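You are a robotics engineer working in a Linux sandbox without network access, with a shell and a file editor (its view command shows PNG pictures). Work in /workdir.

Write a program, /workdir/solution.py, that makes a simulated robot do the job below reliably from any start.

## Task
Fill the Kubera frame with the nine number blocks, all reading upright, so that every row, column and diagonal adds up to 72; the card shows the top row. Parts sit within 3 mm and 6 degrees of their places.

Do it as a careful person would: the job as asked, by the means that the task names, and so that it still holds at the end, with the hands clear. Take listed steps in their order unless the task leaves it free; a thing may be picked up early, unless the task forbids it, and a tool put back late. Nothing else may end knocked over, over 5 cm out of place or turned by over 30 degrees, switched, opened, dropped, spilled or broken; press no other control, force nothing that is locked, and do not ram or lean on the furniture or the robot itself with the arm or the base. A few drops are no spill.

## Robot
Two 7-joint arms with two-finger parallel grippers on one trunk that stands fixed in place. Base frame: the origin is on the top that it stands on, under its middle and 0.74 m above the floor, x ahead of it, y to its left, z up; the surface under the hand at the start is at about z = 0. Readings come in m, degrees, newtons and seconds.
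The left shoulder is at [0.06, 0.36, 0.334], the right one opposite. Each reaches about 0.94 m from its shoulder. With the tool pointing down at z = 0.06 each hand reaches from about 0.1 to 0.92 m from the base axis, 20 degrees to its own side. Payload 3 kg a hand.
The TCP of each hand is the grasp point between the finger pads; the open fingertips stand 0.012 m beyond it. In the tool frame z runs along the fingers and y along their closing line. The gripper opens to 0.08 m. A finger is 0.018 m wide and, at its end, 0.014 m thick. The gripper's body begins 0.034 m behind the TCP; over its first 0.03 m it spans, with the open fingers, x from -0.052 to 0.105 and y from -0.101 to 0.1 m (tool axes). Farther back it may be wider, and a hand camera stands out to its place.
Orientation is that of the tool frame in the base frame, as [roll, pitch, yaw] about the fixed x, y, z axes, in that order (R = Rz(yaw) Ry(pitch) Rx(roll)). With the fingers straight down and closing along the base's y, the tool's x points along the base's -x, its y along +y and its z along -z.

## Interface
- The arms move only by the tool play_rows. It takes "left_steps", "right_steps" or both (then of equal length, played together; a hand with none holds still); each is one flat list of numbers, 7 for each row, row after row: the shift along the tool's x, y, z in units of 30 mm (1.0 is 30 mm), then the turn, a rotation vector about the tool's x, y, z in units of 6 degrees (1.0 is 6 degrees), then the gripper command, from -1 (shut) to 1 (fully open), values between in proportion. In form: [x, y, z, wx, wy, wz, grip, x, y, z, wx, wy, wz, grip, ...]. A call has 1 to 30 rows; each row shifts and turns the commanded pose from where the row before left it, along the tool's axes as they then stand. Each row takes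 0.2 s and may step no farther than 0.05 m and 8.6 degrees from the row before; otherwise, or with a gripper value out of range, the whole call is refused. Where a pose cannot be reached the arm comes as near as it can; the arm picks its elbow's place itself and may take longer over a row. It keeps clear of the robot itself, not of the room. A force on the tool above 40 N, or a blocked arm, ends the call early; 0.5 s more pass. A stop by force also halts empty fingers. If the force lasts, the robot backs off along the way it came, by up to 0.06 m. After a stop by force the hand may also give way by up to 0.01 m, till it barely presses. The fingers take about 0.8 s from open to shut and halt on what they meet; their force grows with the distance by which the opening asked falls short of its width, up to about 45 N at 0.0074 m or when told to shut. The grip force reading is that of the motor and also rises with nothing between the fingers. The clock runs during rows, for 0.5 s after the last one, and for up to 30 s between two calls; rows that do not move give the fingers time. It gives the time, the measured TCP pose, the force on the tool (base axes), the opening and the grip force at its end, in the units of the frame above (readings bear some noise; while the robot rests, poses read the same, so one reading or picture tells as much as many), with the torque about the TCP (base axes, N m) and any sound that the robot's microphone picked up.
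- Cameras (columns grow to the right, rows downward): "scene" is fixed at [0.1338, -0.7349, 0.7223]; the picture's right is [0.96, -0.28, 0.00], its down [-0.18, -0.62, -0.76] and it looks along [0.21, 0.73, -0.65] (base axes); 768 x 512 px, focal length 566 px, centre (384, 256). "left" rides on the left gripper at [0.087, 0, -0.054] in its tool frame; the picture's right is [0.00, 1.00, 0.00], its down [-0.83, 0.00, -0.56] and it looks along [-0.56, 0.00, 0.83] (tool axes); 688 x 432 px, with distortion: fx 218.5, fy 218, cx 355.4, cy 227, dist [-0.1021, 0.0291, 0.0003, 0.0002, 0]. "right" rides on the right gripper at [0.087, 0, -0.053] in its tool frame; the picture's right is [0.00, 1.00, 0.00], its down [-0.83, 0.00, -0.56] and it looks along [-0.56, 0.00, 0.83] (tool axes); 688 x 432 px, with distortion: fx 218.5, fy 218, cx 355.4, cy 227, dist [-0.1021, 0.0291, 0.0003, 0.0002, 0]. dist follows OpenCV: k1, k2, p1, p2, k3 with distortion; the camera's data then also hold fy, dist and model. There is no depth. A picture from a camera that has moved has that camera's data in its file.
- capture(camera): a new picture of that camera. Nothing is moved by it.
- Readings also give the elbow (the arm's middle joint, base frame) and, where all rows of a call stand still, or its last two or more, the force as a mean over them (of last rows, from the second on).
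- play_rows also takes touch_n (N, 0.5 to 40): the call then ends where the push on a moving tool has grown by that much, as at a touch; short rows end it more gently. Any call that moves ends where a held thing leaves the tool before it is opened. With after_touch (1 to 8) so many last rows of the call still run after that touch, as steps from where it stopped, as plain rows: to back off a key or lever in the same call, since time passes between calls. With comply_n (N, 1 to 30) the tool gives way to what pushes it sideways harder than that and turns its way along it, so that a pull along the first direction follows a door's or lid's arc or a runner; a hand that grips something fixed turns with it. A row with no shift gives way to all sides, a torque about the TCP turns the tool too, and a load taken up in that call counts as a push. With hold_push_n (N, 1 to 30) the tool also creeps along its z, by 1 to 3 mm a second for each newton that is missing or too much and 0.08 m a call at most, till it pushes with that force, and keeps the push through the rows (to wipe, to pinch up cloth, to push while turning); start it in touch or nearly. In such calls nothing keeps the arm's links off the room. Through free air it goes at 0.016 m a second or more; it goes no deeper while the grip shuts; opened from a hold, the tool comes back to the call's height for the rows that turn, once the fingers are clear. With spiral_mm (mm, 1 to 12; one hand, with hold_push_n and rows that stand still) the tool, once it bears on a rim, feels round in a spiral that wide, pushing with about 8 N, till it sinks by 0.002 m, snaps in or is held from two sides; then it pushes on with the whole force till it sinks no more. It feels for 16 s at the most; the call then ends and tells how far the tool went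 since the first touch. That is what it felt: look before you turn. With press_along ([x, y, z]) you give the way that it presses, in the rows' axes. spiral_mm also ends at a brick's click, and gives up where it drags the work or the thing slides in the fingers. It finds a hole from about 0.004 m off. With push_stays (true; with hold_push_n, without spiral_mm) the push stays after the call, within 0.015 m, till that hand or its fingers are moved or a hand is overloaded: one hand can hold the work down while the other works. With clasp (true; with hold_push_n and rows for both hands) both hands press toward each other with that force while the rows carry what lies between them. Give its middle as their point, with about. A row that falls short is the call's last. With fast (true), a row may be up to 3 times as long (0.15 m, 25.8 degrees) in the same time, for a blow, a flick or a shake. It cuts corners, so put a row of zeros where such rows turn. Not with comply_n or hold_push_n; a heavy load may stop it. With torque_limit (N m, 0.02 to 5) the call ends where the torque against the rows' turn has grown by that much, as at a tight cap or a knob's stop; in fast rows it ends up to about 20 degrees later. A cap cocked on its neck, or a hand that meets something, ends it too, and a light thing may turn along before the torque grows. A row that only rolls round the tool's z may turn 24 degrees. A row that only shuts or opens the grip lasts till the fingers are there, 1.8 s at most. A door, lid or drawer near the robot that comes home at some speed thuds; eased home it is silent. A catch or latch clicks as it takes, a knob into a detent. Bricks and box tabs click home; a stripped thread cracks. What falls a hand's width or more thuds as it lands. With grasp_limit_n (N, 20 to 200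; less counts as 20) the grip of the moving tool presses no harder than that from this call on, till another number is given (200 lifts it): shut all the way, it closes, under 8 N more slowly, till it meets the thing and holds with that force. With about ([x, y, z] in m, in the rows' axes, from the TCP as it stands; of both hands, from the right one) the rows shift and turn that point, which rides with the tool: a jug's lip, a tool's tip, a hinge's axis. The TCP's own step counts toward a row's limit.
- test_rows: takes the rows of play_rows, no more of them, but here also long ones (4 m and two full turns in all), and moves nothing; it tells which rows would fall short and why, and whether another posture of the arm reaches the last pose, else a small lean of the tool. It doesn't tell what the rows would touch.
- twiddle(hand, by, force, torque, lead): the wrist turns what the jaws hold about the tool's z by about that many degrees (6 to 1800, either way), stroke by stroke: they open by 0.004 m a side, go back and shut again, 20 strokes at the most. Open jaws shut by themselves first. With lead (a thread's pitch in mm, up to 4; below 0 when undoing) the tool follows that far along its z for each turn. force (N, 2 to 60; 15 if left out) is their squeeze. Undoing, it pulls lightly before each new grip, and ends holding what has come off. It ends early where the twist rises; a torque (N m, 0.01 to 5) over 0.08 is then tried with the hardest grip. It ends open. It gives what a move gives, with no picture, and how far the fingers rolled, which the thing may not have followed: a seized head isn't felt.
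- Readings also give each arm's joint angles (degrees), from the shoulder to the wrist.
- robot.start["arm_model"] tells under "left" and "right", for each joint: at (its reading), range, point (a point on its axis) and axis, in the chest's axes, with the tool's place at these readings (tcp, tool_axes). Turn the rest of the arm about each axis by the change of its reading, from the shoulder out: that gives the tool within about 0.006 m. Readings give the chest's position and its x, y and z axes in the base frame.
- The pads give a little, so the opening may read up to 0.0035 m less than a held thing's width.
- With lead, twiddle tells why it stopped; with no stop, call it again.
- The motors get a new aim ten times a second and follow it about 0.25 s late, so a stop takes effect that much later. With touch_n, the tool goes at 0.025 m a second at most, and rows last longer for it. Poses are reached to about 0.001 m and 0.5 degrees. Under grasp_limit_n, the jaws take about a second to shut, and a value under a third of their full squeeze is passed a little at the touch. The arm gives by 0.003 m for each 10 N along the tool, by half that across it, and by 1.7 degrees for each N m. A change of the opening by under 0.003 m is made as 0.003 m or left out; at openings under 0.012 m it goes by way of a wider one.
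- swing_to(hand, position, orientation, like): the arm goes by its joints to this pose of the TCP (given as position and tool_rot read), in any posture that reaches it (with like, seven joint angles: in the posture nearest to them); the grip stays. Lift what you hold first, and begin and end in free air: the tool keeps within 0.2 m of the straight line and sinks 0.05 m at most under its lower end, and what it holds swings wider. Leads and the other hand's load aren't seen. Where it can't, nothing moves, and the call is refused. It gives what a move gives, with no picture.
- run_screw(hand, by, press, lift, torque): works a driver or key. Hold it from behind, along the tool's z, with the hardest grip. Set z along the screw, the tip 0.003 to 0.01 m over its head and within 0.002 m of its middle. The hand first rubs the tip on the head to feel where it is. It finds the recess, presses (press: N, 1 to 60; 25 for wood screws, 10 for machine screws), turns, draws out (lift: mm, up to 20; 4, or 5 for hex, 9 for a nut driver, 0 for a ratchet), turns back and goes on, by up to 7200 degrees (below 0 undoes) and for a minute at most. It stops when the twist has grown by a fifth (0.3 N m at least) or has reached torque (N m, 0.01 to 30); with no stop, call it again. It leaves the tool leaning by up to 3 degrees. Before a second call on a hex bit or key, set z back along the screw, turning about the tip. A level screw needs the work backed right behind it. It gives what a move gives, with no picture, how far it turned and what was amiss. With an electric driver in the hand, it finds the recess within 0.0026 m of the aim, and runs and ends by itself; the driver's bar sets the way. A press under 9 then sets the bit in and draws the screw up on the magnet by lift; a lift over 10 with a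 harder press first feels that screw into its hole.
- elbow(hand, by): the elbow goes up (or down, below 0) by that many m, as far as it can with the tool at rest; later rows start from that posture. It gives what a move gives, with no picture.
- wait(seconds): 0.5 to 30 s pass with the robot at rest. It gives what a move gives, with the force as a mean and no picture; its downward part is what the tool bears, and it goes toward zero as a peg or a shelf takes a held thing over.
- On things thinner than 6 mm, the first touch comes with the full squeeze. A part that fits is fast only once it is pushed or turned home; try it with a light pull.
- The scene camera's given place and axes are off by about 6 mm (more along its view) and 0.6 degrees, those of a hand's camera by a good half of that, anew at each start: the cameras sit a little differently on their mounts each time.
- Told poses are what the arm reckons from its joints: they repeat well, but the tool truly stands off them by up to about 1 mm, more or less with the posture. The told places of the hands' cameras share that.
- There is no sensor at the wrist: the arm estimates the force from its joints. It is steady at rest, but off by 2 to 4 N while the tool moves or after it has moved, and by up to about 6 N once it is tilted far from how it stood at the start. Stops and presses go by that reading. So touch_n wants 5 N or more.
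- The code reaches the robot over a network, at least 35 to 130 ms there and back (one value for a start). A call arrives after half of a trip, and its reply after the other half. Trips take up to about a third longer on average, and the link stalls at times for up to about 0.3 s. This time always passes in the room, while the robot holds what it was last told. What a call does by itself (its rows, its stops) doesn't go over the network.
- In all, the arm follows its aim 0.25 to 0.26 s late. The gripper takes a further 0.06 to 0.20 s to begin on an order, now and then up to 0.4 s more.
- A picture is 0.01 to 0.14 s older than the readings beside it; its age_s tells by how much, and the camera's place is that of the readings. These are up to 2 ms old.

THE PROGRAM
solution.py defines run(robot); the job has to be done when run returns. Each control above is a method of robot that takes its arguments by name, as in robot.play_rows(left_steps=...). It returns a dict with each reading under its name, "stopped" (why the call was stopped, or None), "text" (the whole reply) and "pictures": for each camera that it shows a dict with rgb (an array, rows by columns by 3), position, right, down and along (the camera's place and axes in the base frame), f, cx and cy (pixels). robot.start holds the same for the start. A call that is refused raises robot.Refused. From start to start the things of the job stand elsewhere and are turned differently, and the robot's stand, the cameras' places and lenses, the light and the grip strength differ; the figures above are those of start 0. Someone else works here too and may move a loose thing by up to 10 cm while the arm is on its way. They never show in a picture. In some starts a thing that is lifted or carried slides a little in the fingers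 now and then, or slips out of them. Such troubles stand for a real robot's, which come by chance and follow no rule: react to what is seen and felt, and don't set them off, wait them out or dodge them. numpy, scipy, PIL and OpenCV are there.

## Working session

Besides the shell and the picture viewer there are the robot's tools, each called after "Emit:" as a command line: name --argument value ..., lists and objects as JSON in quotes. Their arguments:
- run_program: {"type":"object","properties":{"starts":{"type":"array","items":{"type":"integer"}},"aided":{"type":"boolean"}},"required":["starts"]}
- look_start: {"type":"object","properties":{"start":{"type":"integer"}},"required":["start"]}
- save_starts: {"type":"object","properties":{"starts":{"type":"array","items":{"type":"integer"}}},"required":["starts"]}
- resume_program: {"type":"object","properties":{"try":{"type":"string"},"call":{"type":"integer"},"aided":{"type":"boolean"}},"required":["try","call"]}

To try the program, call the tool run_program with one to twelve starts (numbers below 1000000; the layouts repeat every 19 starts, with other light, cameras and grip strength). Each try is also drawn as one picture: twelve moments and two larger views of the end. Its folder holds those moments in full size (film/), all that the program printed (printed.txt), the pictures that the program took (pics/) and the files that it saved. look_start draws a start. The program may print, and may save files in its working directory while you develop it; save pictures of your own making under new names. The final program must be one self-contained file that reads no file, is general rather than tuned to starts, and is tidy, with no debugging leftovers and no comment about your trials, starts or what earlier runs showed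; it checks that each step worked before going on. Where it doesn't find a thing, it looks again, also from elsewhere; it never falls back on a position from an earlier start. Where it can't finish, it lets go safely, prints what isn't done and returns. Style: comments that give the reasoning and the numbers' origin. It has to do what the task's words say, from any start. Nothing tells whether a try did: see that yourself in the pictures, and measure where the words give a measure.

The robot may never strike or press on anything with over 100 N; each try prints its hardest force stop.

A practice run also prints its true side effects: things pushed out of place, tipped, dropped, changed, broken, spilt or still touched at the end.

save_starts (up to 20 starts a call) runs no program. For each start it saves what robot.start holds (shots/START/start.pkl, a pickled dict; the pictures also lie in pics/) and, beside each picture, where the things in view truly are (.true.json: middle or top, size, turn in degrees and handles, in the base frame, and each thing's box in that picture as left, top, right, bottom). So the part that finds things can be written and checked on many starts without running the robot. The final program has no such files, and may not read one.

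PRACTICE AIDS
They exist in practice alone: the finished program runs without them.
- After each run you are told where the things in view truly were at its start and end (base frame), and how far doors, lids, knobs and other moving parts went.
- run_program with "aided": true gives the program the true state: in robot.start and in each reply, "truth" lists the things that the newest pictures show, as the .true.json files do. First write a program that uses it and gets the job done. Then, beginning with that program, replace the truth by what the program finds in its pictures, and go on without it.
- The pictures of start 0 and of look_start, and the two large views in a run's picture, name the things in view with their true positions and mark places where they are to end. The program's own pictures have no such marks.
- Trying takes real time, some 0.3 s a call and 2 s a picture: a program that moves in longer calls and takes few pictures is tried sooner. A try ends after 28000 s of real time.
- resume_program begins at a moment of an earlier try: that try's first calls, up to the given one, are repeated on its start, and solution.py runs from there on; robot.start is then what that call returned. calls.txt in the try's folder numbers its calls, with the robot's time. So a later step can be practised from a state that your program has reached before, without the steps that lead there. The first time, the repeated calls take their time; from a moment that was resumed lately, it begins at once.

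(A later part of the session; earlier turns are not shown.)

View /workdir/pics/m3.png

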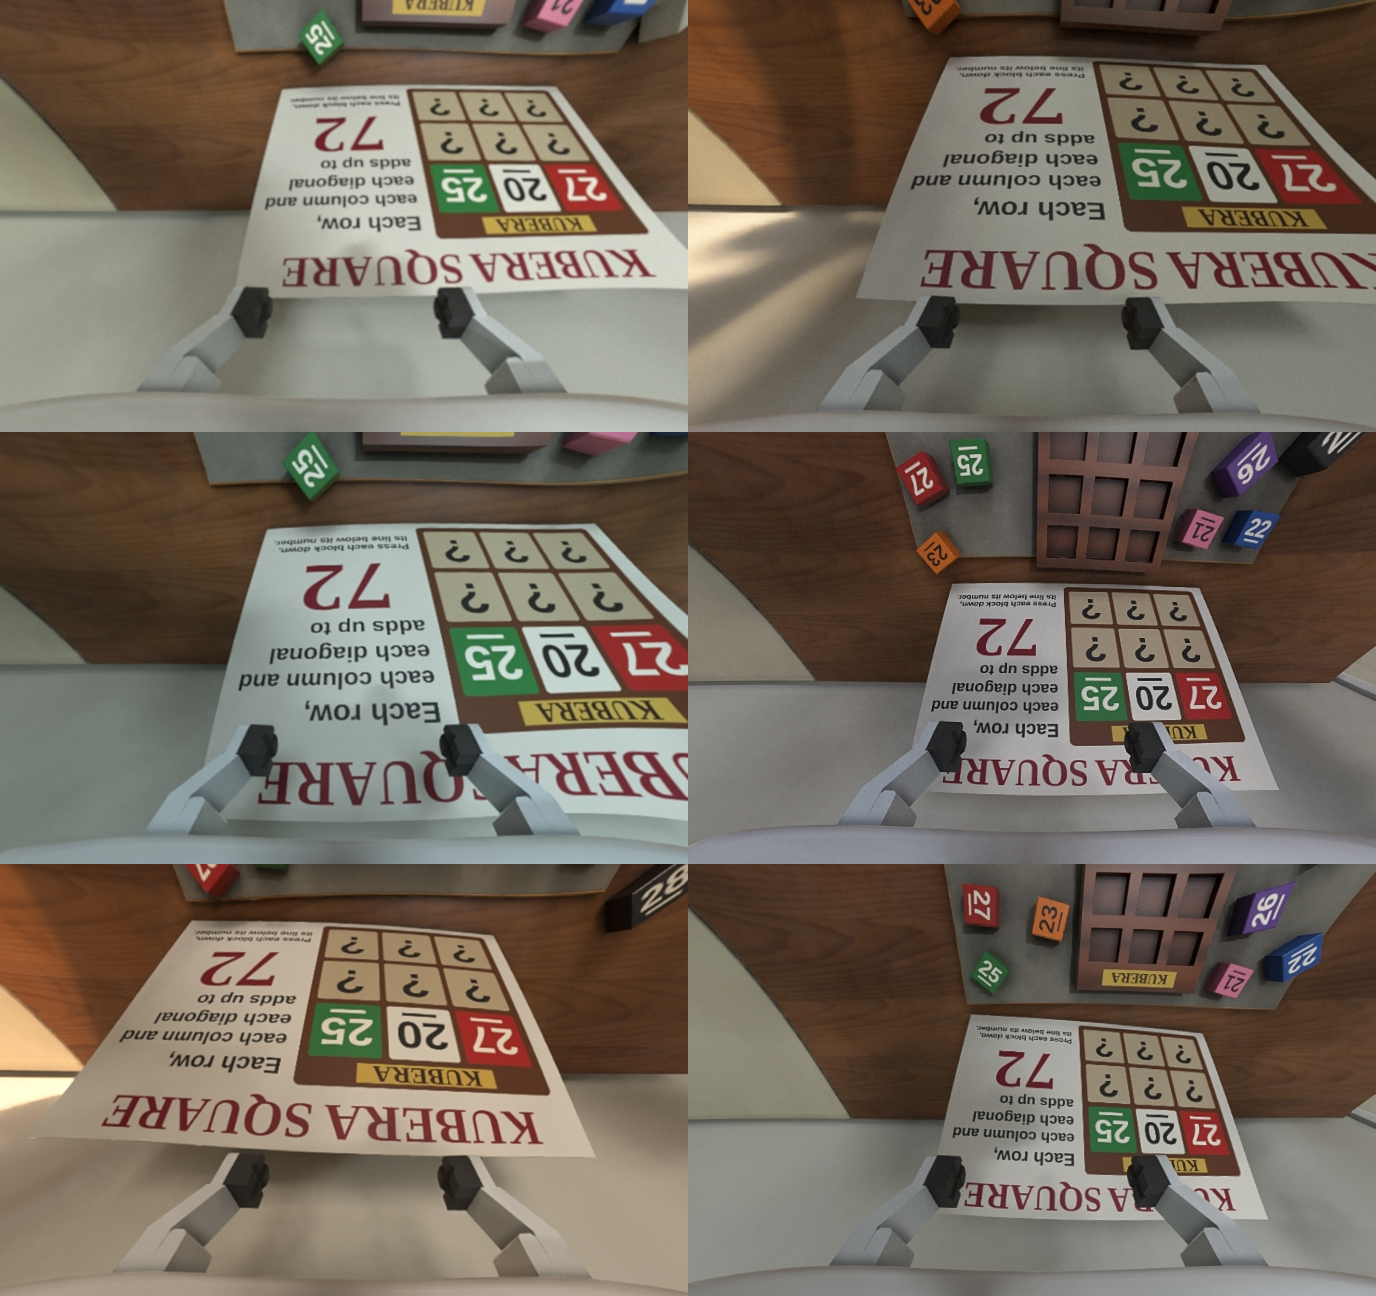

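```bash
mkdir -p /workdir/dev; cd /workdir; cat > dev/base.py <<'E'
import numpy as np, pickle, time
from scipy.spatial.transform import Rotation as Rot
DOWN=np.diag([-1.,1,-1])
def Rz(d): return Rot.from_euler('z',d,degrees=True).as_matrix()
def Ry(d): return Rot.from_euler('y',d,degrees=True).as_matrix()
def tool(psi,tilt=0): return Rz(psi)@DOWN@Ry(tilt)
class B:
    def __init__(s,robot):
        s.r=robot; s.last=robot.start; s.grip={'left':1.,'right':1.}; s.log=[]
    def pose(s,h):
        return np.array(s.last[h+'_position']),Rot.from_euler('xyz',s.last[h+'_tool_rot'],degrees=True).as_matrix()
    def rows(s,h,p,R,step=0.04,turn=8,frm=None):
        p0,R0=frm or s.pose(h); p=np.array(p,float)
        w=Rot.from_matrix(R0.T@R).as_rotvec()
        n=max(1,int(np.ceil(max(np.linalg.norm(p-p0)/step,np.degrees(np.linalg.norm(w))/turn))))
        out=[]
        for i in range(n):
            Ri=R0@Rot.from_rotvec(w*i/n).as_matrix()
            out.append([*(Ri.T@(p-p0)/n/0.03),*(np.degrees(w)/n/6),s.grip[h]])
        return out
    def play(s,h,rows,**k):
        for i in range(0,len(rows),30):
            s.last=s.r.play_rows(**{h+'_steps':[float(v) for r in rows[i:i+30] for v in r]},**k)
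            if s.last['stopped']: print('STOP',s.last['stopped']); break
        return s.last
    def go(s,h,p,R,step=0.04,**k):
        t=time.time()
        s.play(h,s.rows(h,p,R,step),**k); q,Q=s.pose(h)
        print('go',h,np.round(p,4),'err',np.round((q-p)*1e3,1),np.round(np.degrees(Rot.from_matrix(Q@R.T).as_rotvec()),2),'F',s.last[h+'_wrist_force'],'t',s.last['t'],'real %.1f'%(time.time()-t),s.last[h+'_joint angles'])
        return s.last
    def setgrip(s,h,w,**k):
        s.grip[h]=w/0.04-1; r=s.play(h,[[0]*6+[s.grip[h]]],**k); print('grip',w,r[h+'_opening'],r[h+'_finger_force'],r[h+'_wrist_force']); return r
    def cap(s,h):
        t=time.time()
        r=s.r.capture(camera=h); d={k:v for k,v in r.items() if k!='pictures'}; d['pic']=dict(r['pictures'][h]); d['cam']=h; s.log.append(d); print('cap %.1f'%(time.time()-t)); return r
    def save(s): pickle.dump(s.log,open('log.pkl','wb'))
E
cat dev/base.py > solution.py; cat >> solution.py <<'E'
def run(robot):
    b=B(robot)
    print(robot.start['truth'])
    p,R=b.pose('right')
    r=b.go('right',[0.30,-0.085,0.33],tool(0))
    print(r['text']); print(r.keys(), list(r['pictures'].keys()), type(r['pictures']))
    r=b.cap('right'); print(r['text']); print(r.keys())
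    for p,psi,tilt in [([0.36,-0.085,0.25],0,34),([0.36,-0.085,0.12],0,34),([0.33,-0.085,0.12],0,0),([0.335,-0.085,0.12],90,0),([0.335,-0.085,0.12],180,0),([0.335,-0.085,0.12],-60,0),([0.40,-0.28,0.08],0,30),([0.42,0.12,0.08],0,30),([0.27,0.08,0.08],0,30)]:
        b.go('right',p,tool(psi,tilt)) if psi!=-60 else (b.go('right',p,tool(60)),b.go('right',p,tool(psi)))
        b.cap('right')
    b.go('right',[0.35,-0.36,0.15],tool(0))
    for p in [[0.30,-0.36,0.03],[0.26,-0.36,0.03],[0.228,-0.379,0.03],[0.196,-0.475,0.03],[0.188,-0.399,0.03],[0.19,-0.28,0.03]]:
        for psi,tilt in [(0,0),(90,0),(170,0),(0,30),(170,-30)]:
            t=time.time()
            try:
                r=robot.test_rows(right_steps=[float(v) for r in b.rows('right',p,tool(psi,tilt),step=1,turn=180) for v in r])
                print(p,psi,tilt,'%.1f'%(time.time()-t),r['text'])
            except robot.Refused as e: print('refused',e)
    print(r)
    b.save()
E
```

```text
(no output)
```

Emit:
run_program --starts '[0]' --aided true

```text
start 0: the program ran to its end; ended at 33 s after 52 calls; force stops 0; side effects: none; picture: runs/004_start0/film.png
truly, at the start (base frame, m): kubera frame middle [0.335, -0.085, 0.021], turned -90.0 degrees; red number block middle [0.359, -0.294, 0.024], turned -24.0 degrees; white number block middle [0.429, 0.206, 0.02], turned 47.0 degrees; green number block middle [0.457, -0.229, 0.024], turned -143.0 degrees; blue number block middle [0.417, 0.137, 0.024], turned 82.0 degrees; yellow number block middle [0.339, -0.371, 0.021], turned 30.0 degrees; purple number block middle [0.354, 0.09, 0.024], turned -160.0 degrees; orange number block middle [0.371, -0.223, 0.024], turned 48.0 degrees; black number block middle [0.206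, 0.083, 0.024], turned 13.0 degrees; pink number block middle [0.419, 0.06, 0.024], turned -102.0 degrees; number square card middle [0.605, -0.083, 0.133], turned -88.0 degrees; grey felt board middle [0.335, -0.085, 0.005], turned -90.0 degrees
truly, at the end (base frame, m): kubera frame middle [0.335, -0.085, 0.021], turned -90.0 degrees; red number block middle [0.359, -0.294, 0.024], turned -24.0 degrees; white number block middle [0.429, 0.206, 0.02], turned 47.0 degrees; green number block middle [0.457, -0.229, 0.024], turned -143.0 degrees; blue number block middle [0.417, 0.137, 0.024], turned 82.0 degrees; yellow number block middle [0.339, -0.371, 0.021], turned 30.0 degrees; orange number block middle [0.371, -0.223, 0.024], turned 48.0 degrees; black number block middle [0.206, 0.083, 0.024], turned 13.0 degrees; pink number block middle [0.419, 0.06, 0.024], turned -102.0 degrees; grey felt board middle [0.335, -0.085, 0.005], turned -90.0 degrees; number square card middle [0.605, -0.083, 0.133], turned -88.0 degrees
ar posture reaches the last pose from here; it does with the tool turned by [-13.0, 0.0, 7.0] degrees about the base axes)
[0.19, -0.28, 0.03] 170 -30 1.6 right hand would fall short: row 1 (row 1: the arm would meet the robot's body; short by 0.198 m and 157.0 degrees; another posture of the arm reaches the last pose)
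{'stopped': None, 'text': "right hand would fall short: row 1 (row 1: the arm would meet the robot's body; short by 0.198 m and 157.0 degrees; another posture of the arm reaches the last pose)", 'right hand would fall short': "row 1 (row 1: the arm would meet the robot's body; short by 0.198 m and 157.0 degrees; another posture of the arm reaches the last pose)", 'truth': [{'name': 'kubera frame', 'centre': [0.335, -0.085, 0.021], 'size': [0.184, 0.208, 0.024], 'yaw': -90.0, 'tilt': 0, 'foot_top_z': [0.009, 0.033]}, {'name': 'red number block', 'centre': [0.359, -0.294, 0.024], 'size': [0.041, 0.041, 0.03], 'yaw': -24.0, 'tilt': 0, 'foot_top_z': [0.009, 0.039]}, {'name': 'white number block', 'centre': [0.429, 0.206, 0.02], 'size': [0.041, 0.041, 0.03], 'yaw': 47.0, 'tilt': 11, 'foot_top_z': [0.0, 0.041]}, {'name': 'green number block', 'centre': [0.457, -0.229, 0.024], 'size': [0.041, 0.041, 0.03], 'yaw': -143.0, 'tilt': 0, 'foot_top_z': [0.009, 0.039]}, {'name': 'blue number block', 'centre': [0.417, 0.137, 0.024], 'size': [0.041, 0.041, 0.03], 'yaw': 82.0, 'tilt': 0, 'foot_top_z': [0.009, 0.039]}, {'name': 'yellow number block', 'centre': [0.339, -0.371, 0.021], 'size': [0.041, 0.041, 0.03], 'yaw': 30.0, 'tilt': 13, 'foot_top_z': [0.0, 0.042]}, {'name': 'purple number block', 'centre': [0.354, 0.09, 0.024], 'size': [0.041, 0.041, 0.03], 'yaw': -160.0, 'tilt': 0, 'foot_top_z': [0.009, 0.039]}, {'name': 'orange number block', 'centre': [0.371, -0.223, 0.024], 'size': [0.041, 0.041, 0.03], 'yaw': 48.0, 'tilt': 0, 'foot_top_z': [0.009, 0.039]}, {'name': 'black number block', 'centre': [0.206, 0.083, 0.024], 'size': [0.041, 0.041, 0.03], 'yaw': 13.0, 'tilt': 0, 'foot_top_z': [0.009, 0.039]}, {'name': 'pink number block', 'centre': [0.419, 0.06, 0.024], 'size': [0.041, 0.041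, 0.03], 'yaw': -102.0, 'tilt': 0, 'foot_top_z': [0.009, 0.039]}, {'name': 'grey felt board', 'centre': [0.335, -0.085, 0.005], 'size': [0.54, 0.26, 0.009], 'yaw': -90.0, 'tilt': 0, 'foot_top_z': [0.0, 0.009]}, {'name': 'number square card', 'centre': [0.605, -0.083, 0.133], 'size': [0.42, 0.193, 0.265], 'yaw': -88.0, 'tilt': 0, 'foot_top_z': [0.0, 0.265]}], 'pictures': {}}
```

```bash
cd /workdir; ls runs/004_start0 runs/004_start0/pics; tail -n +2 runs/004_start0/printed.txt | head -n -1 | cut -c1-330
```

```text
runs/004_start0:
calls.txt
film
film.png
log.pkl
pics
printed.txt
solution.py

runs/004_start0/pics:
000_left.json
000_left.png
000_right.json
000_right.png
000_scene.json
000_scene.png
002_right.json
002_right.png
004_right.json
004_right.png
007_right.json
007_right.png
009_right.json
009_right.png
011_right.json
011_right.png
014_right.json
014_right.png
018_right.json
018_right.png
020_right.json
020_right.png
023_right.json
023_right.png
025_right.json
025_right.png
go right [ 0.3   -0.085  0.33 ] err [ 0.2 -0.8 -0.4] [-0.  -0.1  0. ] F [1.0, 0.4, 0.4] t 1.9 real 1.9 [33.6, -33.7, 14.1, 150.6, 8.7, 62.5, 41.3]
t: 1.9
left_position: [0.5958, 0.3265, 0.2919]
left_tool_rot: [180.0, 0.0, 180.0]
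left_wrist_force: [-0.4, 0.3, -0.4]
left_torque: [-0.07, 0.01, -0.03]
left_opening: 0.08
left_finger_force: 0.1
left_joint angles: [4.7, 0.7, -1.2, 123.9, 0.0, 55.4, 3.6]
left_elbow: [0.146, 0.3549, 0.6492]
right_position: [0.3002, -0.0858, 0.3296]
right_tool_rot: [-180.0, 0.1, -180.0]
right_wrist_force: [1.0, 0.4, 0.4]
right_torque: [-0.16, 0.26, -0.04]
right_opening: 0.08
right_finger_force: 0.0
right_joint angles: [33.6, -33.7, 14.1, 150.6, 8.7, 62.5, 41.3]
right_elbow: [-0.042, -0.4029, 0.641]
right joints allow a turn about the tool's z of: [120.0, -310.0]
chest position: [-0.0001, -0.0001, 0.3341]
chest axes: [[1.0, -0.0001, 0.0], [0.0001, 1.0, 0.0], [0.0, 0.0, 1.0]]
dict_keys(['stopped', 'text', 't', 'left_position', 'left_tool_rot', 'left_wrist_force', 'left_torque', 'left_opening', 'left_finger_force', 'left_joint angles', 'left_elbow', 'right_position', 'right_tool_rot', 'right_wrist_force', 'right_torque', 'right_opening', 'right_finger_force', 'right_joint angles', 'right_elbow', "righ
cap 1.4
taken
dict_keys(['stopped', 'text', 'taken', 'truth', 'pictures'])
go right [ 0.36  -0.085  0.25 ] err [0.8 1.  0.5] [ 0.08  0.1  -0.06] F [1.1, 0.4, 1.6] t 3.6 real 1.3 [30.3, -1.0, 3.8, 131.2, 18.7, 79.6, 25.7]
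cap 1.1
go right [ 0.36  -0.085  0.12 ] err [-0.5 -0.6 -0.4] [0.08 0.1  0.04] F [0.3, 1.0, 0.5] t 5.1 real 1.3 [30.3, 13.5, 4.8, 135.2, 20.3, 61.7, 20.7]
cap 1.6
go right [ 0.33  -0.085  0.12 ] err [0.1 0.1 0.4] [-0.2 -0.1  0.2] F [1.8, 0.5, -1.3] t 6.8 real 1.6 [37.1, -1.2, 8.5, 158.9, -0.2, 22.4, 45.5]
cap 1.3
go right [ 0.335 -0.085  0.12 ] err [-0.3  0.  -0.3] [ 0.2  0.1 -0.2] F [-0.1, -0.3, -0.2] t 9.9 real 2.7 [37.4, -0.7, 7.7, 158.5, 0.9, 22.1, -45.6]
cap 1.2
go right [ 0.335 -0.085  0.12 ] err [-0.4  0.2  0.5] [-0.1 -0.2  0.1] F [0.2, -0.2, 1.0] t 13.0 real 2.4 [37.5, -0.8, 7.6, 158.4, -0.3, 22.3, -134.8]
cap 2.1
go right [ 0.335 -0.085  0.12 ] err [-0.6 -0.3  0.4] [-0.  -0.  -0.1] F [1.5, 0.9, -1.0] t 16.9 real 3.5 [34.8, -0.8, 10.4, 158.5, 0.3, 22.3, -15.1]
go right [ 0.335 -0.085  0.12 ] err [-0.4 -0.4  0.1] [-0.19  0.12 -0.3 ] F [0.7, 0.5, -0.5] t 20.5 real 3.1 [32.1, -0.8, 13.0, 158.3, 0.4, 22.7, 105.0]
cap 2.4
go right [ 0.4  -0.28  0.08] err [1.5 0.1 0. ] [0.17 0.1  0.6 ] F [0.2, 1.7, 0.6] t 23.0 real 2.1 [20.3, 12.9, -8.9, 144.1, 9.2, 53.2, 3.0]
cap 1.3
go right [0.42 0.12 0.08] err [ 1.4  0.3 -0.6] [-0.17 -0.1  -0.  ] F [0.7, -0.6, 0.0] t 25.9 real 2.8 [41.6, 40.6, 6.5, 96.9, 19.0, 65.0, 35.9]
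cap 1.8
go right [0.27 0.08 0.08] err [-0.3 -0.2  0.3] [ 0.17 -0.3  -0.2 ] F [1.9, 1.3, 0.5] t 27.3 real 1.4 [45.1, 24.1, 12.6, 127.3, 26.5, 48.8, 36.4]
cap 1.2
go right [ 0.35 -0.36  0.15] err [-0.2  0.7  0.3] [-0.   0.5  0.2] F [0.3, 2.3, -0.4] t 30.7 real 3.2 [32.0, -28.8, -42.9, 173.5, -35.8, 34.2, 23.6]
[0.3, -0.36, 0.03] 0 0 0.3 right hand would fall short: row 1 (row 1: the arm would meet the robot's body; short by 0.102 m and 0.0 degrees; another posture of the arm reaches the last pose)
[0.3, -0.36, 0.03] 90 0 0.5 right hand would fall short: row 1 (row 1: the arm would meet the robot's body; short by 0.101 m and 69.0 degrees; another posture of the arm reaches the last pose)
[0.3, -0.36, 0.03] 170 0 1.9 right hand would fall short: row 1 (row 1: the arm would meet the robot's body; short by 0.1 m and 130.0 degrees; another posture of the arm reaches the last pose)
[0.3, -0.36, 0.03] 0 30 0.2 every row is in reach
[0.3, -0.36, 0.03] 170 -30 0.4 every row is in reach
[0.26, -0.36, 0.03] 0 0 0.3 right hand would fall short: row 1 (row 1: the arm would meet the robot's body; short by 0.13 m and 0.0 degrees; no clear posture reaches the last pose from here; it does with the tool turned by [0.0, 15.0, 0.0] degrees about the base axes)
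[0.26, -0.36, 0.03] 90 0 0.4 right hand would fall short: row 1 (row 1: the arm would meet the robot's body; short by 0.13 m and 77.0 degrees; no clear posture reaches the last pose from here; it does with the tool turned by [-11.0, 11.0, 0.0] degrees about the base axes)
[0.26, -0.36, 0.03] 170 0 0.8 right hand would fall short: row 1 (row 1: the arm would meet the robot's body; short by 0.129 m and 146.0 degrees; another posture of the arm reaches the last pose)
[0.26, -0.36, 0.03] 0 30 0.2 every row is in reach
[0.26, -0.36, 0.03] 170 -30 1.7 right hand would fall short: row 1 (row 1: the arm would meet the robot's body; short by 0.127 m and 143.0 degrees; another posture of the arm reaches the last pose)
[0.228, -0.379, 0.03] 0 0 0.3 right hand would fall short: row 1 (row 1: the arm would meet the robot's body; short by 0.155 m and 0.0 degrees; no clear posture reaches the last pose from here; it does with the tool turned by [0.0, 30.0, 0.0] degrees about the base axes)
[0.228, -0.379, 0.03] 90 0 0.4 right hand would fall short: row 1 (row 1: the arm would meet the robot's body; short by 0.154 m and 80.0 degrees; no clear posture reaches the last pose from here; it does with the tool turned by [0.0, 30.0, 0.0] degrees about the base axes)
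[0.228, -0.379, 0.03] 170 0 0.6 right hand would fall short: row 1 (row 1: the arm would meet the robot's body; short by 0.154 m and 151.0 degrees; another posture of the arm reaches the last pose)
[0.228, -0.379, 0.03] 0 30 0.3 right hand would fall short: row 1 (row 1: the arm would meet the robot's body; short by 0.071 m and 12.0 degrees; another posture of the arm reaches the last pose)
[0.228, -0.379, 0.03] 170 -30 1.8 right hand would fall short: row 1 (row 1: the arm would meet the robot's body; short by 0.154 m and 152.0 degrees; another posture of the arm reaches the last pose)
[0.196, -0.475, 0.03] 0 0 0.3 right hand would fall short: row 1 (row 1: the arm would meet the robot's body; short by 0.208 m and 0.0 degrees; another posture of the arm reaches the last pose)
[0.196, -0.475, 0.03] 90 0 0.4 right hand would fall short: row 1 (row 1: the arm would meet the robot's body; short by 0.207 m and 82.0 degrees; another posture of the arm reaches the last pose)
[0.196, -0.475, 0.03] 170 0 0.7 right hand would fall short: row 1 (row 1: the arm would meet the robot's body; short by 0.207 m and 155.0 degrees; another posture of the arm reaches the last pose)
[0.196, -0.475, 0.03] 0 30 0.3 right hand would fall short: row 1 (row 1: the arm would meet the robot's body; short by 0.165 m and 22.0 degrees; another posture of the arm reaches the last pose)
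[0.196, -0.475, 0.03] 170 -30 1.7 right hand would fall short: row 1 (row 1: the arm would meet the robot's body; short by 0.207 m and 156.0 degrees; another posture of the arm reaches the last pose)
[0.188, -0.399, 0.03] 0 0 0.3 right hand would fall short: row 1 (row 1: the arm would meet the robot's body; short by 0.189 m and 0.0 degrees; no clear posture reaches the last pose from here)
[0.188, -0.399, 0.03] 90 0 0.4 right hand would fall short: row 1 (row 1: the arm would meet the robot's body; short by 0.189 m and 82.0 degrees; no clear posture reaches the last pose from here)
[0.188, -0.399, 0.03] 170 0 0.6 right hand would fall short: row 1 (row 1: the arm would meet the robot's body; short by 0.188 m and 156.0 degrees; no clear posture reaches the last pose from here; it does with the tool turned by [5.0, 30.0, 0.0] degrees about the base axes)
[0.188, -0.399, 0.03] 0 30 0.4 right hand would fall short: row 1 (row 1: the arm would meet the robot's body; short by 0.162 m and 24.0 degrees; no clear posture reaches the last pose from here; it does with the tool turned by [0.0, 30.0, 0.0] degrees about the base axes)
[0.188, -0.399, 0.03] 170 -30 1.5 right hand would fall short: row 1 (row 1: the arm would meet the robot's body; short by 0.189 m and 157.0 degrees; another posture of the arm reaches the last pose)
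[0.19, -0.28, 0.03] 0 0 0.3 right hand would fall short: row 1 (row 1: the arm would meet the robot's body; short by 0.198 m and 0.0 degrees; no clear posture reaches the last pose from here)
[0.19, -0.28, 0.03] 90 0 0.4 right hand would fall short: row 1 (row 1: the arm would meet the robot's body; short by 0.197 m and 82.0 degrees; no clear posture reaches the last pose from here)
[0.19, -0.28, 0.03] 170 0 0.6 right hand would fall short: row 1 (row 1: the arm would meet the robot's body; short by 0.197 m and 155.0 degrees; no clear posture reaches the last pose from here; it does with the tool turned by [-9.0, 12.0, 0.0] degrees about the base axes)
[0.19, -0.28, 0.03] 0 30 0.3 right hand would fall short: row 1 (row 1: the arm would meet the robot's body; short by 0.165 m and 23.0 degrees; no clear posture reaches the last pose from here; it does with the tool turned by [-13.0, 0.0, 7.0] degrees about the base axes)
[0.19, -0.28, 0.03] 170 -30 1.6 right hand would fall short: row 1 (row 1: the arm would meet the robot's body; short by 0.198 m and 157.0 degrees; another posture of the arm reaches the last pose)
```

```bash
cd /workdir; cat > dev/mont.py <<'E'
import sys
from PIL import Image
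def mont(files,out,cols=2,scale=1):
    ims=[Image.open(f).convert('RGB') if isinstance(f,str) else Image.fromarray(f) for f in files]
    w=max(i.width for i in ims);h=max(i.height for i in ims)
    W=Image.new('RGB',(w*cols,h*((len(ims)+cols-1)//cols)))
    for i,m in enumerate(ims): W.paste(m,(w*(i%cols),h*(i//cols)))
    if scale!=1: W=W.resize((int(W.width*scale),int(W.height*scale)),Image.LANCZOS)
    W.save(out)
if __name__=='__main__': mont(sys.argv[4:],sys.argv[1],int(sys.argv[2]),float(sys.argv[3]))
E
cd runs/004_start0/pics; python3 /workdir/dev/mont.py /workdir/pics/a.png 2 1 002_right.png 004_right.png 007_right.png 009_right.png 011_right.png 020_right.png
```

```text
(no output)
```

View /workdir/pics/a.png

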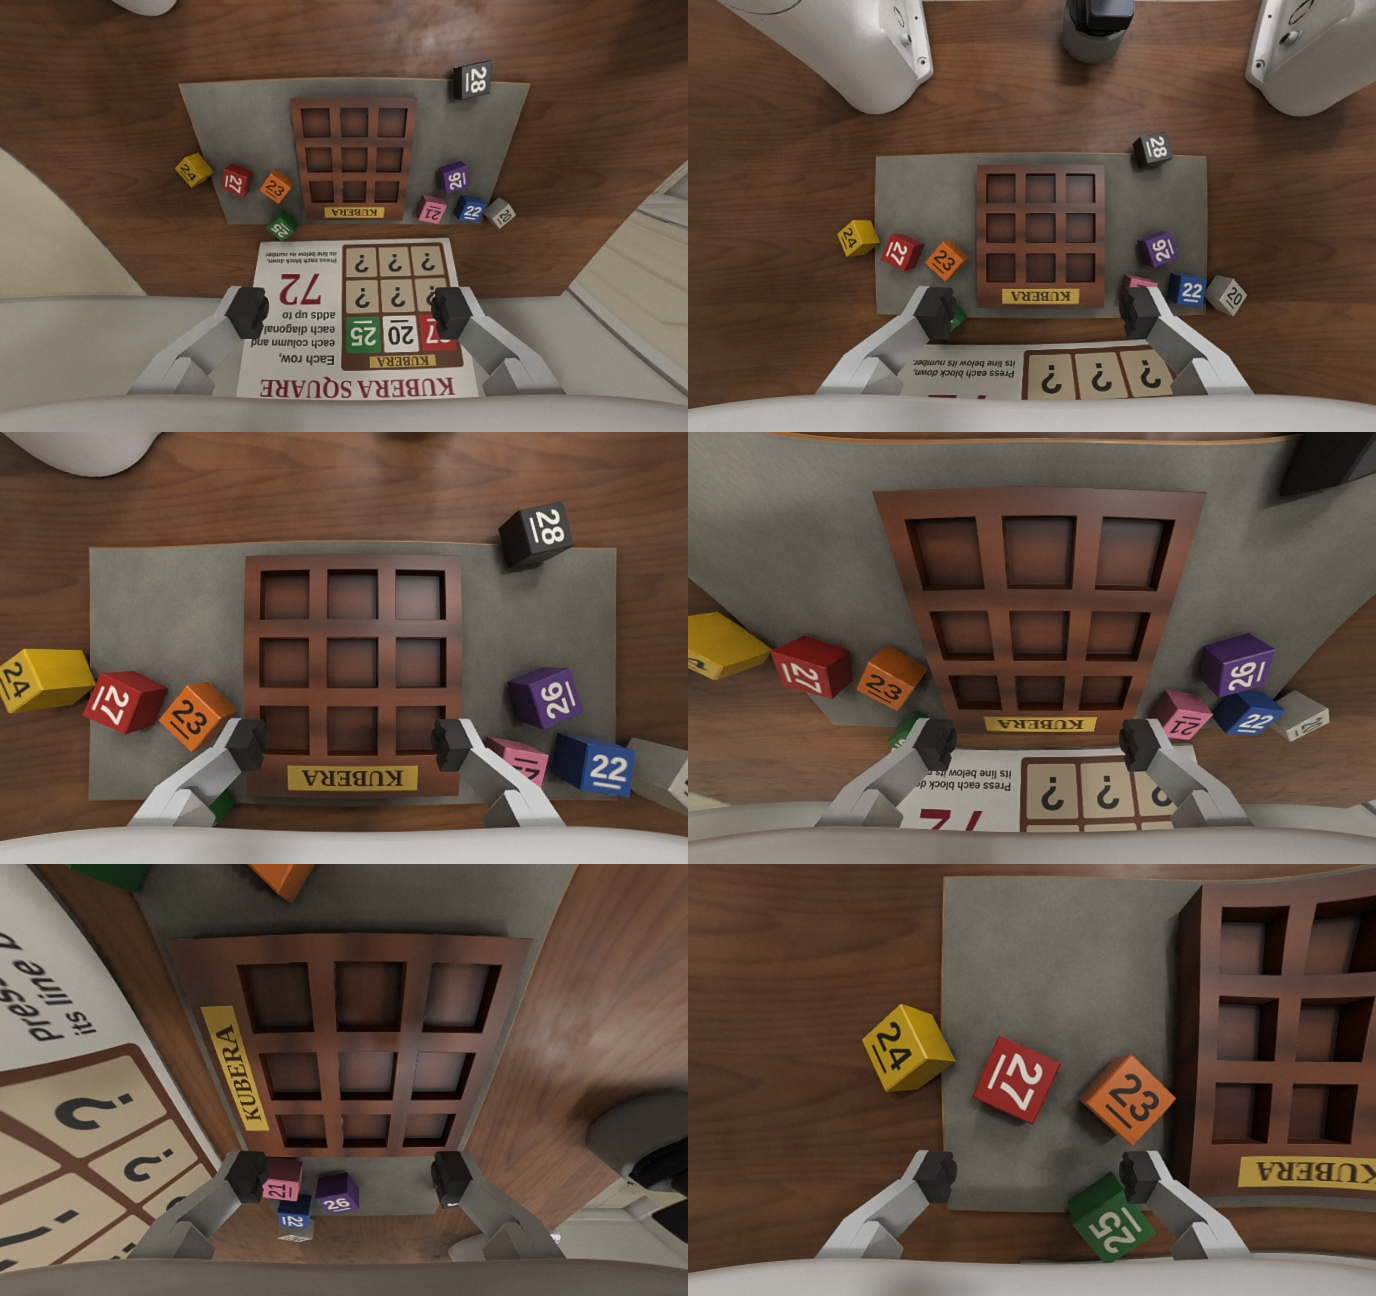

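```bash
cd /workdir; cat > dev/rect.py <<'E'
import pickle,numpy as np,cv2
from PIL import Image
def proj(pic,P):
    R=np.array([pic['right'],pic['down'],pic['along']]); q=(P-pic['position'])@R.T
    x=q[...,0]/q[...,2];y=q[...,1]/q[...,2]; k1,k2,p1,p2,k3=pic['dist']; r=x*x+y*y; d=1+k1*r+k2*r*r
    return np.stack([pic['f']*(x*d+2*p1*x*y+p2*(r+2*x*x))+pic['cx'],pic['fy']*(y*d+p1*(r+2*y*y)+2*p2*x*y)+pic['cy']],-1)
if __name__=='__main__':
  L=pickle.load(open('runs/004_start0/log.pkl','rb'))
  ims=[]
  for i in [2,4]:
    u,v=np.meshgrid(np.arange(-400,400)*.00025,np.arange(440,-440,-1)*.00025)
    P=np.stack([.335+v,-.085-u,0*u+.033],-1)
    m=proj(L[i]['pic'],P).astype('f4')
    ims.append(np.clip(cv2.remap(L[i]['pic']['rgb'],m,None,cv2.INTER_CUBIC)*1.6,0,255).astype('u1'))
  Image.fromarray(np.hstack(ims)).save('pics/a.png')
E
python3 dev/rect.py
cat dev/base.py > solution.py; cat >> solution.py <<'E'
def run(robot):
    b=B(robot); h='right'
    def tr(r,n): return [t for t in r['truth'] if t['name'].startswith(n)]
    b.go(h,[0.36,-0.2,0.33],tool(0))
    # orange: yaw 48, number's up is yaw+90; frame's up is +x
    b.setgrip(h,0.06)
    b.go(h,[0.371,-0.223,0.10],tool(138)); b.cap(h)
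    b.go(h,[0.371,-0.223,0.036],tool(138),step=0.02); b.cap(h)
    b.setgrip(h,0.0); r=b.cap(h); print(tr(r,'orange'))
    b.go(h,[0.371,-0.223,0.09],tool(138),step=0.02); r=b.cap(h); print(tr(r,'orange'))
    X=[0.335-0.012-0.056,-0.085+0.056]
    b.go(h,[*X,0.09],tool(0)); r=b.cap(h); print(tr(r,'orange'))
    b.go(h,[*X,0.066],tool(0),step=0.01); r=b.cap(h); print(tr(r,'orange'))
    for z in np.arange(0.064,0.036,-0.002):
        r=b.go(h,[*X,z],tool(0)); print(r[h+'_torque'],[l for l in r['text'].split('\n') if 'sound' in l or 'heard' in l],tr(r,'orange'))
        if r[h+'_wrist_force'][2]>25: break
    r=b.cap(h); print(tr(r,'orange'))
    b.setgrip(h,0.046); r=b.cap(h); print(tr(r,'orange'))
    b.go(h,[*X,0.08],tool(0),step=0.02); b.setgrip(h,0)
    b.cap(h)
    r=b.go(h,[*X,0.05],tool(0),step=0.004,touch_n=20); print(r['text'])
    b.go(h,[*X,0.1],tool(0),step=0.02);r=b.cap(h); print(tr(r,'orange'),tr(r,'kub'))
    b.save()
E
```

```text
(no output)
```

View /workdir/pics/a.png

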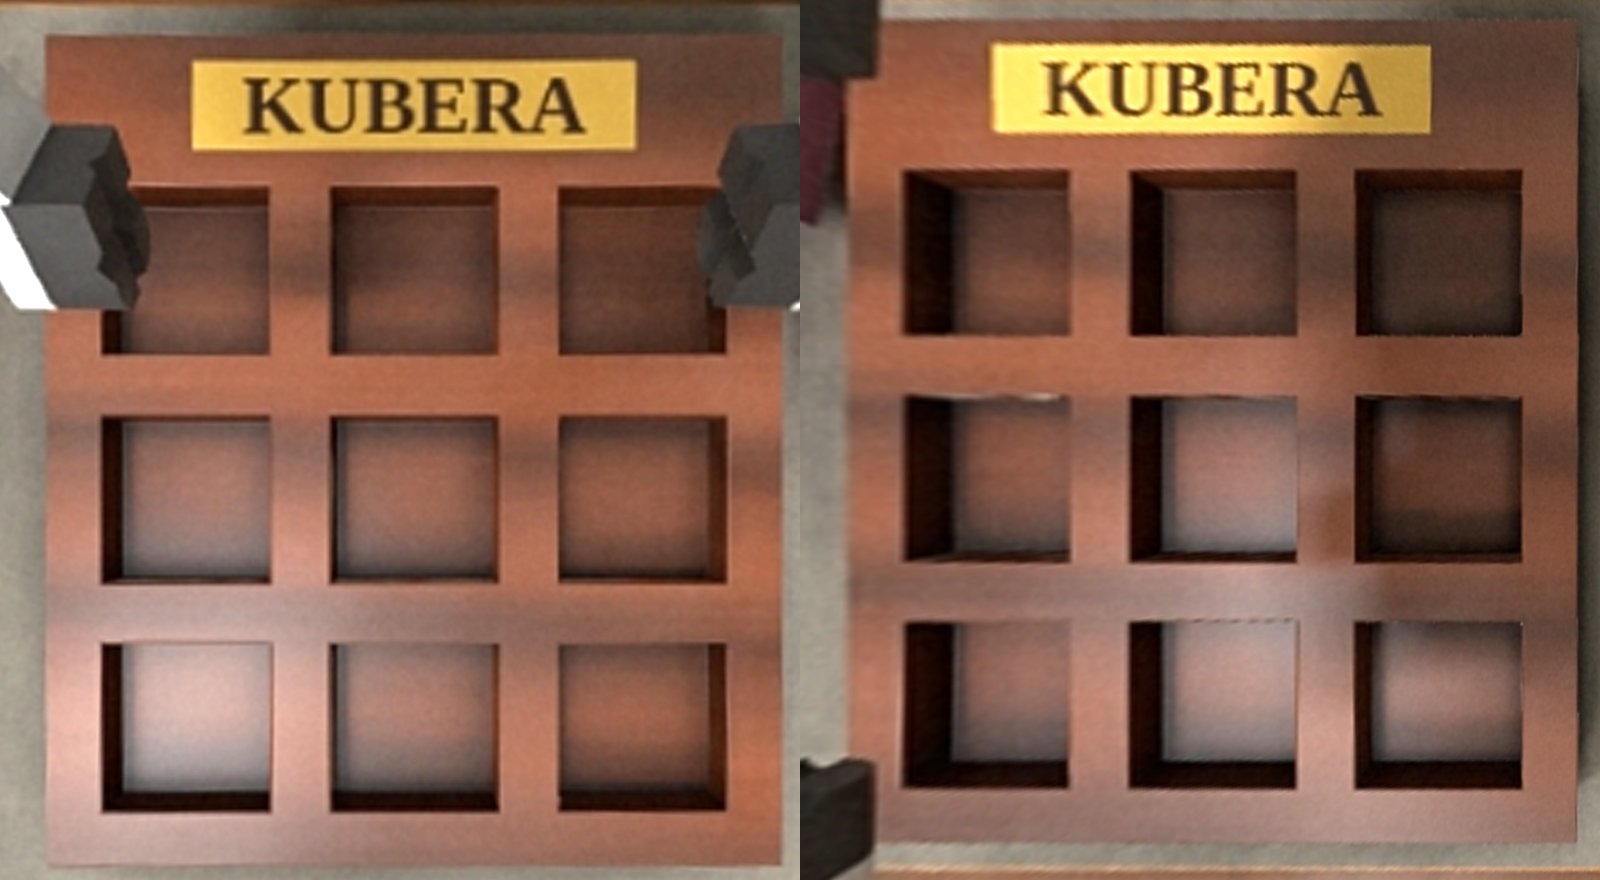

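```bash
cd /workdir; sed -i 's/0\.056/0.057/g' solution.py
```

```text
(no output)
```

Emit:
run_program --starts '[0]' --aided true

```text
start 0: the program ran to its end; ended at 34 s after 35 calls; force stops 0; side effects: none; picture: runs/005_start0/film.png
truly, at the start (base frame, m): kubera frame middle [0.335, -0.085, 0.021], turned -90.0 degrees; red number block middle [0.359, -0.294, 0.024], turned -24.0 degrees; white number block middle [0.429, 0.206, 0.02], turned 47.0 degrees; green number block middle [0.457, -0.229, 0.024], turned -143.0 degrees; blue number block middle [0.417, 0.137, 0.024], turned 82.0 degrees; yellow number block middle [0.339, -0.371, 0.021], turned 30.0 degrees; purple number block middle [0.354, 0.09, 0.024], turned -160.0 degrees; orange number block middle [0.371, -0.223, 0.024], turned 48.0 degrees; black number block middle [0.206, 0.083, 0.024], turned 13.0 degrees; pink number block middle [0.419, 0.06, 0.024], turned -102.0 degrees; number square card middle [0.605, -0.083, 0.133], turned -88.0 degrees; grey felt board middle [0.335, -0.085, 0.005], turned -90.0 degrees
truly, at the end (base frame, m): kubera frame middle [0.335, -0.085, 0.021], turned -90.0 degrees; red number block middle [0.359, -0.294, 0.024], turned -24.0 degrees; white number block middle [0.429, 0.206, 0.02], turned 47.0 degrees; green number block middle [0.457, -0.229, 0.024], turned -143.0 degrees; blue number block middle [0.417, 0.137, 0.024], turned 82.0 degrees; yellow number block middle [0.339, -0.371, 0.021], turned 30.0 degrees; purple number block middle [0.354, 0.09, 0.024], turned -160.0 degrees; orange number block middle [0.266, -0.028, 0.036], turned -90.0 degrees; black number block middle [0.206, 0.083, 0.024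], turned 13.0 degrees; pink number block middle [0.419, 0.06, 0.024], turned -102.0 degrees; grey felt board middle [0.335, -0.085, 0.005], turned -90.0 degrees; number square card middle [0.605, -0.083, 0.133], turned -88.0 degrees
 F [-2.0, -6.3, 30.0] t 26.4 real 1.7 [76.1, 15.1, -13.3, 155.5, 20.3, 10.2, 43.3]
[-0.32, 0.16, 0.17] [] [{'name': 'orange number block', 'centre': [0.267, -0.027, 0.036], 'size': [0.041, 0.041, 0.03], 'yaw': -90.0, 'tilt': 0, 'foot_top_z': [0.021, 0.051]}]
cap 1.6
[{'name': 'orange number block', 'centre': [0.267, -0.027, 0.036], 'size': [0.041, 0.041, 0.03], 'yaw': -90.0, 'tilt': 0, 'foot_top_z': [0.021, 0.051]}]
grip 0.046 0.0462 0.0 [0.9, 0.8, 0.2]
cap 1.1
[{'name': 'orange number block', 'centre': [0.267, -0.027, 0.036], 'size': [0.041, 0.041, 0.03], 'yaw': -90.0, 'tilt': 0, 'foot_top_z': [0.021, 0.051]}]
go right [ 0.266 -0.028  0.08 ] err [ -0.3  -0.9 -10.9] [ 0.  -0.1  0.1] F [0.2, 1.1, -0.9] t 29.6 real 0.8 [80.2, 10.4, -18.7, 157.0, 14.2, 13.4, 47.9]
grip 0 0.0 34.7 [0.2, 1.1, -0.9]
cap 1.0
STOP stopped in row 5 (right hand): the force on the tool changed by as much as was asked; the commanded pose now lies on the row's line, as far along as the tool got
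go right [ 0.266 -0.028  0.05 ] err [-0.1  0.2 12.8] [ 0.  -0.1  0.1] F [1.3, 0.2, 1.4] t 32.4 real 2.1 [79.2, 11.9, -17.3, 156.4, 15.9, 12.7, 46.7]
t: 32.4
left_position: [0.5958, 0.3265, 0.2918]
left_tool_rot: [180.0, 0.0, 180.0]
left_wrist_force: [-0.7, 0.4, 0.3]
left_torque: [-0.06, 0.0, -0.01]
left_opening: 0.08
left_finger_force: 0.0
left_joint angles: [4.7, 0.7, -1.2, 124.0, 0.0, 55.4, 3.6]
left_elbow: [0.146, 0.3549, 0.6492]
right_position: [0.2659, -0.0278, 0.0628]
right_tool_rot: [180.0, 0.1, -179.9]
right_wrist_force: [1.3, 0.2, 1.4]
right_torque: [-0.01, 0.29, -0.06]
right_opening: 0.0
right_finger_force: 34.8
right_joint angles: [79.2, 11.9, -17.3, 156.4, 15.9, 12.7, 46.7]
right_elbow: [0.111, -0.2252, 0.6268]
right joints allow a turn about the tool's z of: [110.0, -310.0]
chest position: [-0.0, -0.0001, 0.3341]
chest axes: [[1.0, 0.0, 0.0], [0.0, 1.0, 0.0], [0.0, 0.0, 1.0]]
stopped in row 5 (right hand): the force on the tool changed by as much as was asked; the commanded pose now lies on the row's line, as far along as the tool got
go right [ 0.266 -0.028  0.1  ] err [-0.6 -0.8 -0.2] [ 0.  -0.1  0.1] F [1.1, 0.7, -1.0] t 33.6 real 2.0 [82.8, 3.7, -23.5, 158.0, 4.4, 18.6, 55.0]
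cap 1.2
[{'name': 'orange number block', 'centre': [0.266, -0.028, 0.036], 'size': [0.041, 0.041, 0.03], 'yaw': -90.0, 'tilt': 0, 'foot_top_z': [0.021, 0.051]}] [{'name': 'kubera frame', 'centre': [0.335, -0.085, 0.021], 'size': [0.184, 0.208, 0.024], 'yaw': -90.0, 'tilt': 0, 'foot_top_z': [0.009, 0.033]}]
```

```bash
cd /workdir; head -62 runs/005_start0/printed.txt | grep -v '^cap'| sed "s/'name': 'orange number block', //; s/'size': \[0.041, 0.041, 0.03\], //; s/real.*//" | cut -c1-200; cd runs/005_start0/pics; python3 /workdir/dev/mont.py /workdir/pics/a.png 2 1 $(ls *right.png | sed -n '3p;4p;7p;8p;10p;11p')
```

```text
go right [ 0.36 -0.2   0.33] err [-0.1 -0.1 -0.9] [ 0.2 -0.1  0. ] F [0.8, 0.9, -0.3] t 1.6 
grip 0.06 0.06 0.0 [0.3, 0.9, -1.0]
go right [ 0.371 -0.223  0.1  ] err [-0.8 -0.7  1.1] [ 0. -0.  0.] F [0.7, 0.2, 0.7] t 7.0 
go right [ 0.371 -0.223  0.036] err [ 0.6  0.6 -0.2] [-0.   0.  -0.2] F [0.2, 1.5, 0.6] t 8.4 
grip 0.0 0.0403 45.2 [0.2, 1.6, 0.9]
[{'centre': [0.372, -0.222, 0.024], 'yaw': 48.0, 'tilt': 0, 'foot_top_z': [0.009, 0.039]}]
go right [ 0.371 -0.223  0.09 ] err [-0.8 -0.3  0.2] [-0.07 -0.07 -0.2 ] F [0.1, 1.0, -1.1] t 11.0 
[{'centre': [0.371, -0.222, 0.078], 'yaw': 48.0, 'tilt': 0, 'foot_top_z': [0.063, 0.094]}]
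go right [ 0.266 -0.028  0.09 ] err [ 0.4  0.3 -0.1] [0.1 0.  0.2] F [0.9, -0.4, -0.3] t 15.4 
[{'centre': [0.267, -0.027, 0.078], 'yaw': -90.0, 'tilt': 0, 'foot_top_z': [0.063, 0.093]}]
go right [ 0.266 -0.028  0.066] err [ 0.4 -0.4 -0.2] [ 0.1 -0.  -0.2] F [0.9, 0.3, 0.0] t 16.7 
[{'centre': [0.267, -0.028, 0.054], 'yaw': -90.0, 'tilt': 0, 'foot_top_z': [0.039, 0.069]}]
go right [ 0.266 -0.028  0.064] err [-0.6  0.8  0.1] [ 0.1 -0.  -0.2] F [1.8, 0.0, -0.6] t 17.6 
[-0.04, 0.3, -0.01] [] [{'centre': [0.266, -0.027, 0.053], 'yaw': -90.0, 'tilt': 0, 'foot_top_z': [0.038, 0.068]}]
go right [ 0.266 -0.028  0.062] err [ 0.7 -0.4  0.2] [-0.3  0.1  0.3] F [1.1, 0.3, -0.2] t 18.4 
[-0.05, 0.21, 0.07] [] [{'centre': [0.267, -0.028, 0.051], 'yaw': -90.0, 'tilt': 0, 'foot_top_z': [0.036, 0.066]}]
go right [ 0.266 -0.028  0.06 ] err [-0.4 -0.2 -0.2] [ 0.2 -0.  -0.3] F [1.3, -0.4, -0.1] t 19.1 
[0.04, 0.2, 0.17] [] [{'centre': [0.266, -0.028, 0.048], 'yaw': -90.0, 'tilt': 0, 'foot_top_z': [0.033, 0.063]}]
go right [ 0.266 -0.028  0.058] err [ 0.   0.3 -0.1] [-0.4  0.1  0.2] F [0.2, -1.6, 0.2] t 19.9 
[-0.09, 0.1, 0.17] [] [{'centre': [0.266, -0.027, 0.046], 'yaw': -90.0, 'tilt': 0, 'foot_top_z': [0.031, 0.061]}]
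go right [ 0.266 -0.028  0.056] err [-0.2  0.2  0.8] [0.1 0.  0.2] F [0.3, -1.0, 0.7] t 20.7 
[-0.04, 0.08, 0.16] [] [{'centre': [0.266, -0.027, 0.045], 'yaw': -90.0, 'tilt': 0, 'foot_top_z': [0.03, 0.06]}]
go right [ 0.266 -0.028  0.054] err [ 0.4 -0.3  0.1] [ 0.1 -0.  -0.2] F [-1.2, -0.2, 0.8] t 21.5 
[-0.04, 0.1, 0.18] [] [{'centre': [0.267, -0.028, 0.042], 'yaw': -90.0, 'tilt': 0, 'foot_top_z': [0.027, 0.057]}]
go right [ 0.266 -0.028  0.052] err [ 0.3 -0.3 -0.4] [ 0.1 -0.  -0.3] F [0.2, -0.9, 0.4] t 22.3 
[-0.02, 0.12, 0.14] [] [{'centre': [0.266, -0.028, 0.04], 'yaw': -90.0, 'tilt': 0, 'foot_top_z': [0.025, 0.055]}]
go right [ 0.266 -0.028  0.05 ] err [-0.4  0.1 -0.4] [0.1 0.  0.1] F [1.6, -0.9, 0.3] t 23.1 
[-0.14, 0.08, 0.07] [] [{'centre': [0.266, -0.027, 0.038], 'yaw': -90.0, 'tilt': 0, 'foot_top_z': [0.023, 0.053]}]
go right [ 0.266 -0.028  0.048] err [0.  0.  0.1] [0.1 0.  0.2] F [0.8, -0.9, 0.5] t 23.9 
[-0.17, 0.05, 0.13] [] [{'centre': [0.266, -0.027, 0.036], 'yaw': -90.0, 'tilt': 0, 'foot_top_z': [0.021, 0.052]}]
go right [ 0.266 -0.028  0.046] err [0.1 0.2 1.7] [-0.3  0.1 -0.2] F [0.4, -1.8, 4.1] t 24.7 
[-0.11, 0.03, 0.23] [] [{'centre': [0.266, -0.027, 0.036], 'yaw': -90.0, 'tilt': 0, 'foot_top_z': [0.021, 0.051]}]
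go right [ 0.266 -0.028  0.044] err [0.1 0.3 3.4] [0.1 0.  0.1] F [-0.9, -5.4, 16.2] t 25.6 
[-0.25, 0.08, 0.22] [] [{'centre': [0.266, -0.027, 0.036], 'yaw': -90.0, 'tilt': 0, 'foot_top_z': [0.021, 0.051]}]
go right [ 0.266 -0.028  0.042] err [0.2 0.3 5.3] [0.2 0.  0. ] F [-2.0, -6.3, 30.0] t 26.4 
[-0.32, 0.16, 0.17] [] [{'centre': [0.267, -0.027, 0.036], 'yaw': -90.0, 'tilt': 0, 'foot_top_z': [0.021, 0.051]}]
[{'centre': [0.267, -0.027, 0.036], 'yaw': -90.0, 'tilt': 0, 'foot_top_z': [0.021, 0.051]}]
grip 0.046 0.0462 0.0 [0.9, 0.8, 0.2]
[{'centre': [0.267, -0.027, 0.036], 'yaw': -90.0, 'tilt': 0, 'foot_top_z': [0.021, 0.051]}]
go right [ 0.266 -0.028  0.08 ] err [ -0.3  -0.9 -10.9] [ 0.  -0.1  0.1] F [0.2, 1.1, -0.9] t 29.6 
grip 0 0.0 34.7 [0.2, 1.1, -0.9]
STOP stopped in row 5 (right hand): the force on the tool changed by as much as was asked; the commanded pose now lies on the row's line, as far along as the tool got
go right [ 0.266 -0.028  0.05 ] err [-0.1  0.2 12.8] [ 0.  -0.1  0.1] F [1.3, 0.2, 1.4] t 32.4 
t: 32.4
left_position: [0.5958, 0.3265, 0.2918]
left_tool_rot: [180.0, 0.0, 180.0]
left_wrist_force: [-0.7, 0.4, 0.3]
left_torque: [-0.06, 0.0, -0.01]
left_opening: 0.08
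left_finger_force: 0.0
left_joint angles: [4.7, 0.7, -1.2, 124.0, 0.0, 55.4, 3.6]
left_elbow: [0.146, 0.3549, 0.6492]
right_position: [0.2659, -0.0278, 0.0628]
```

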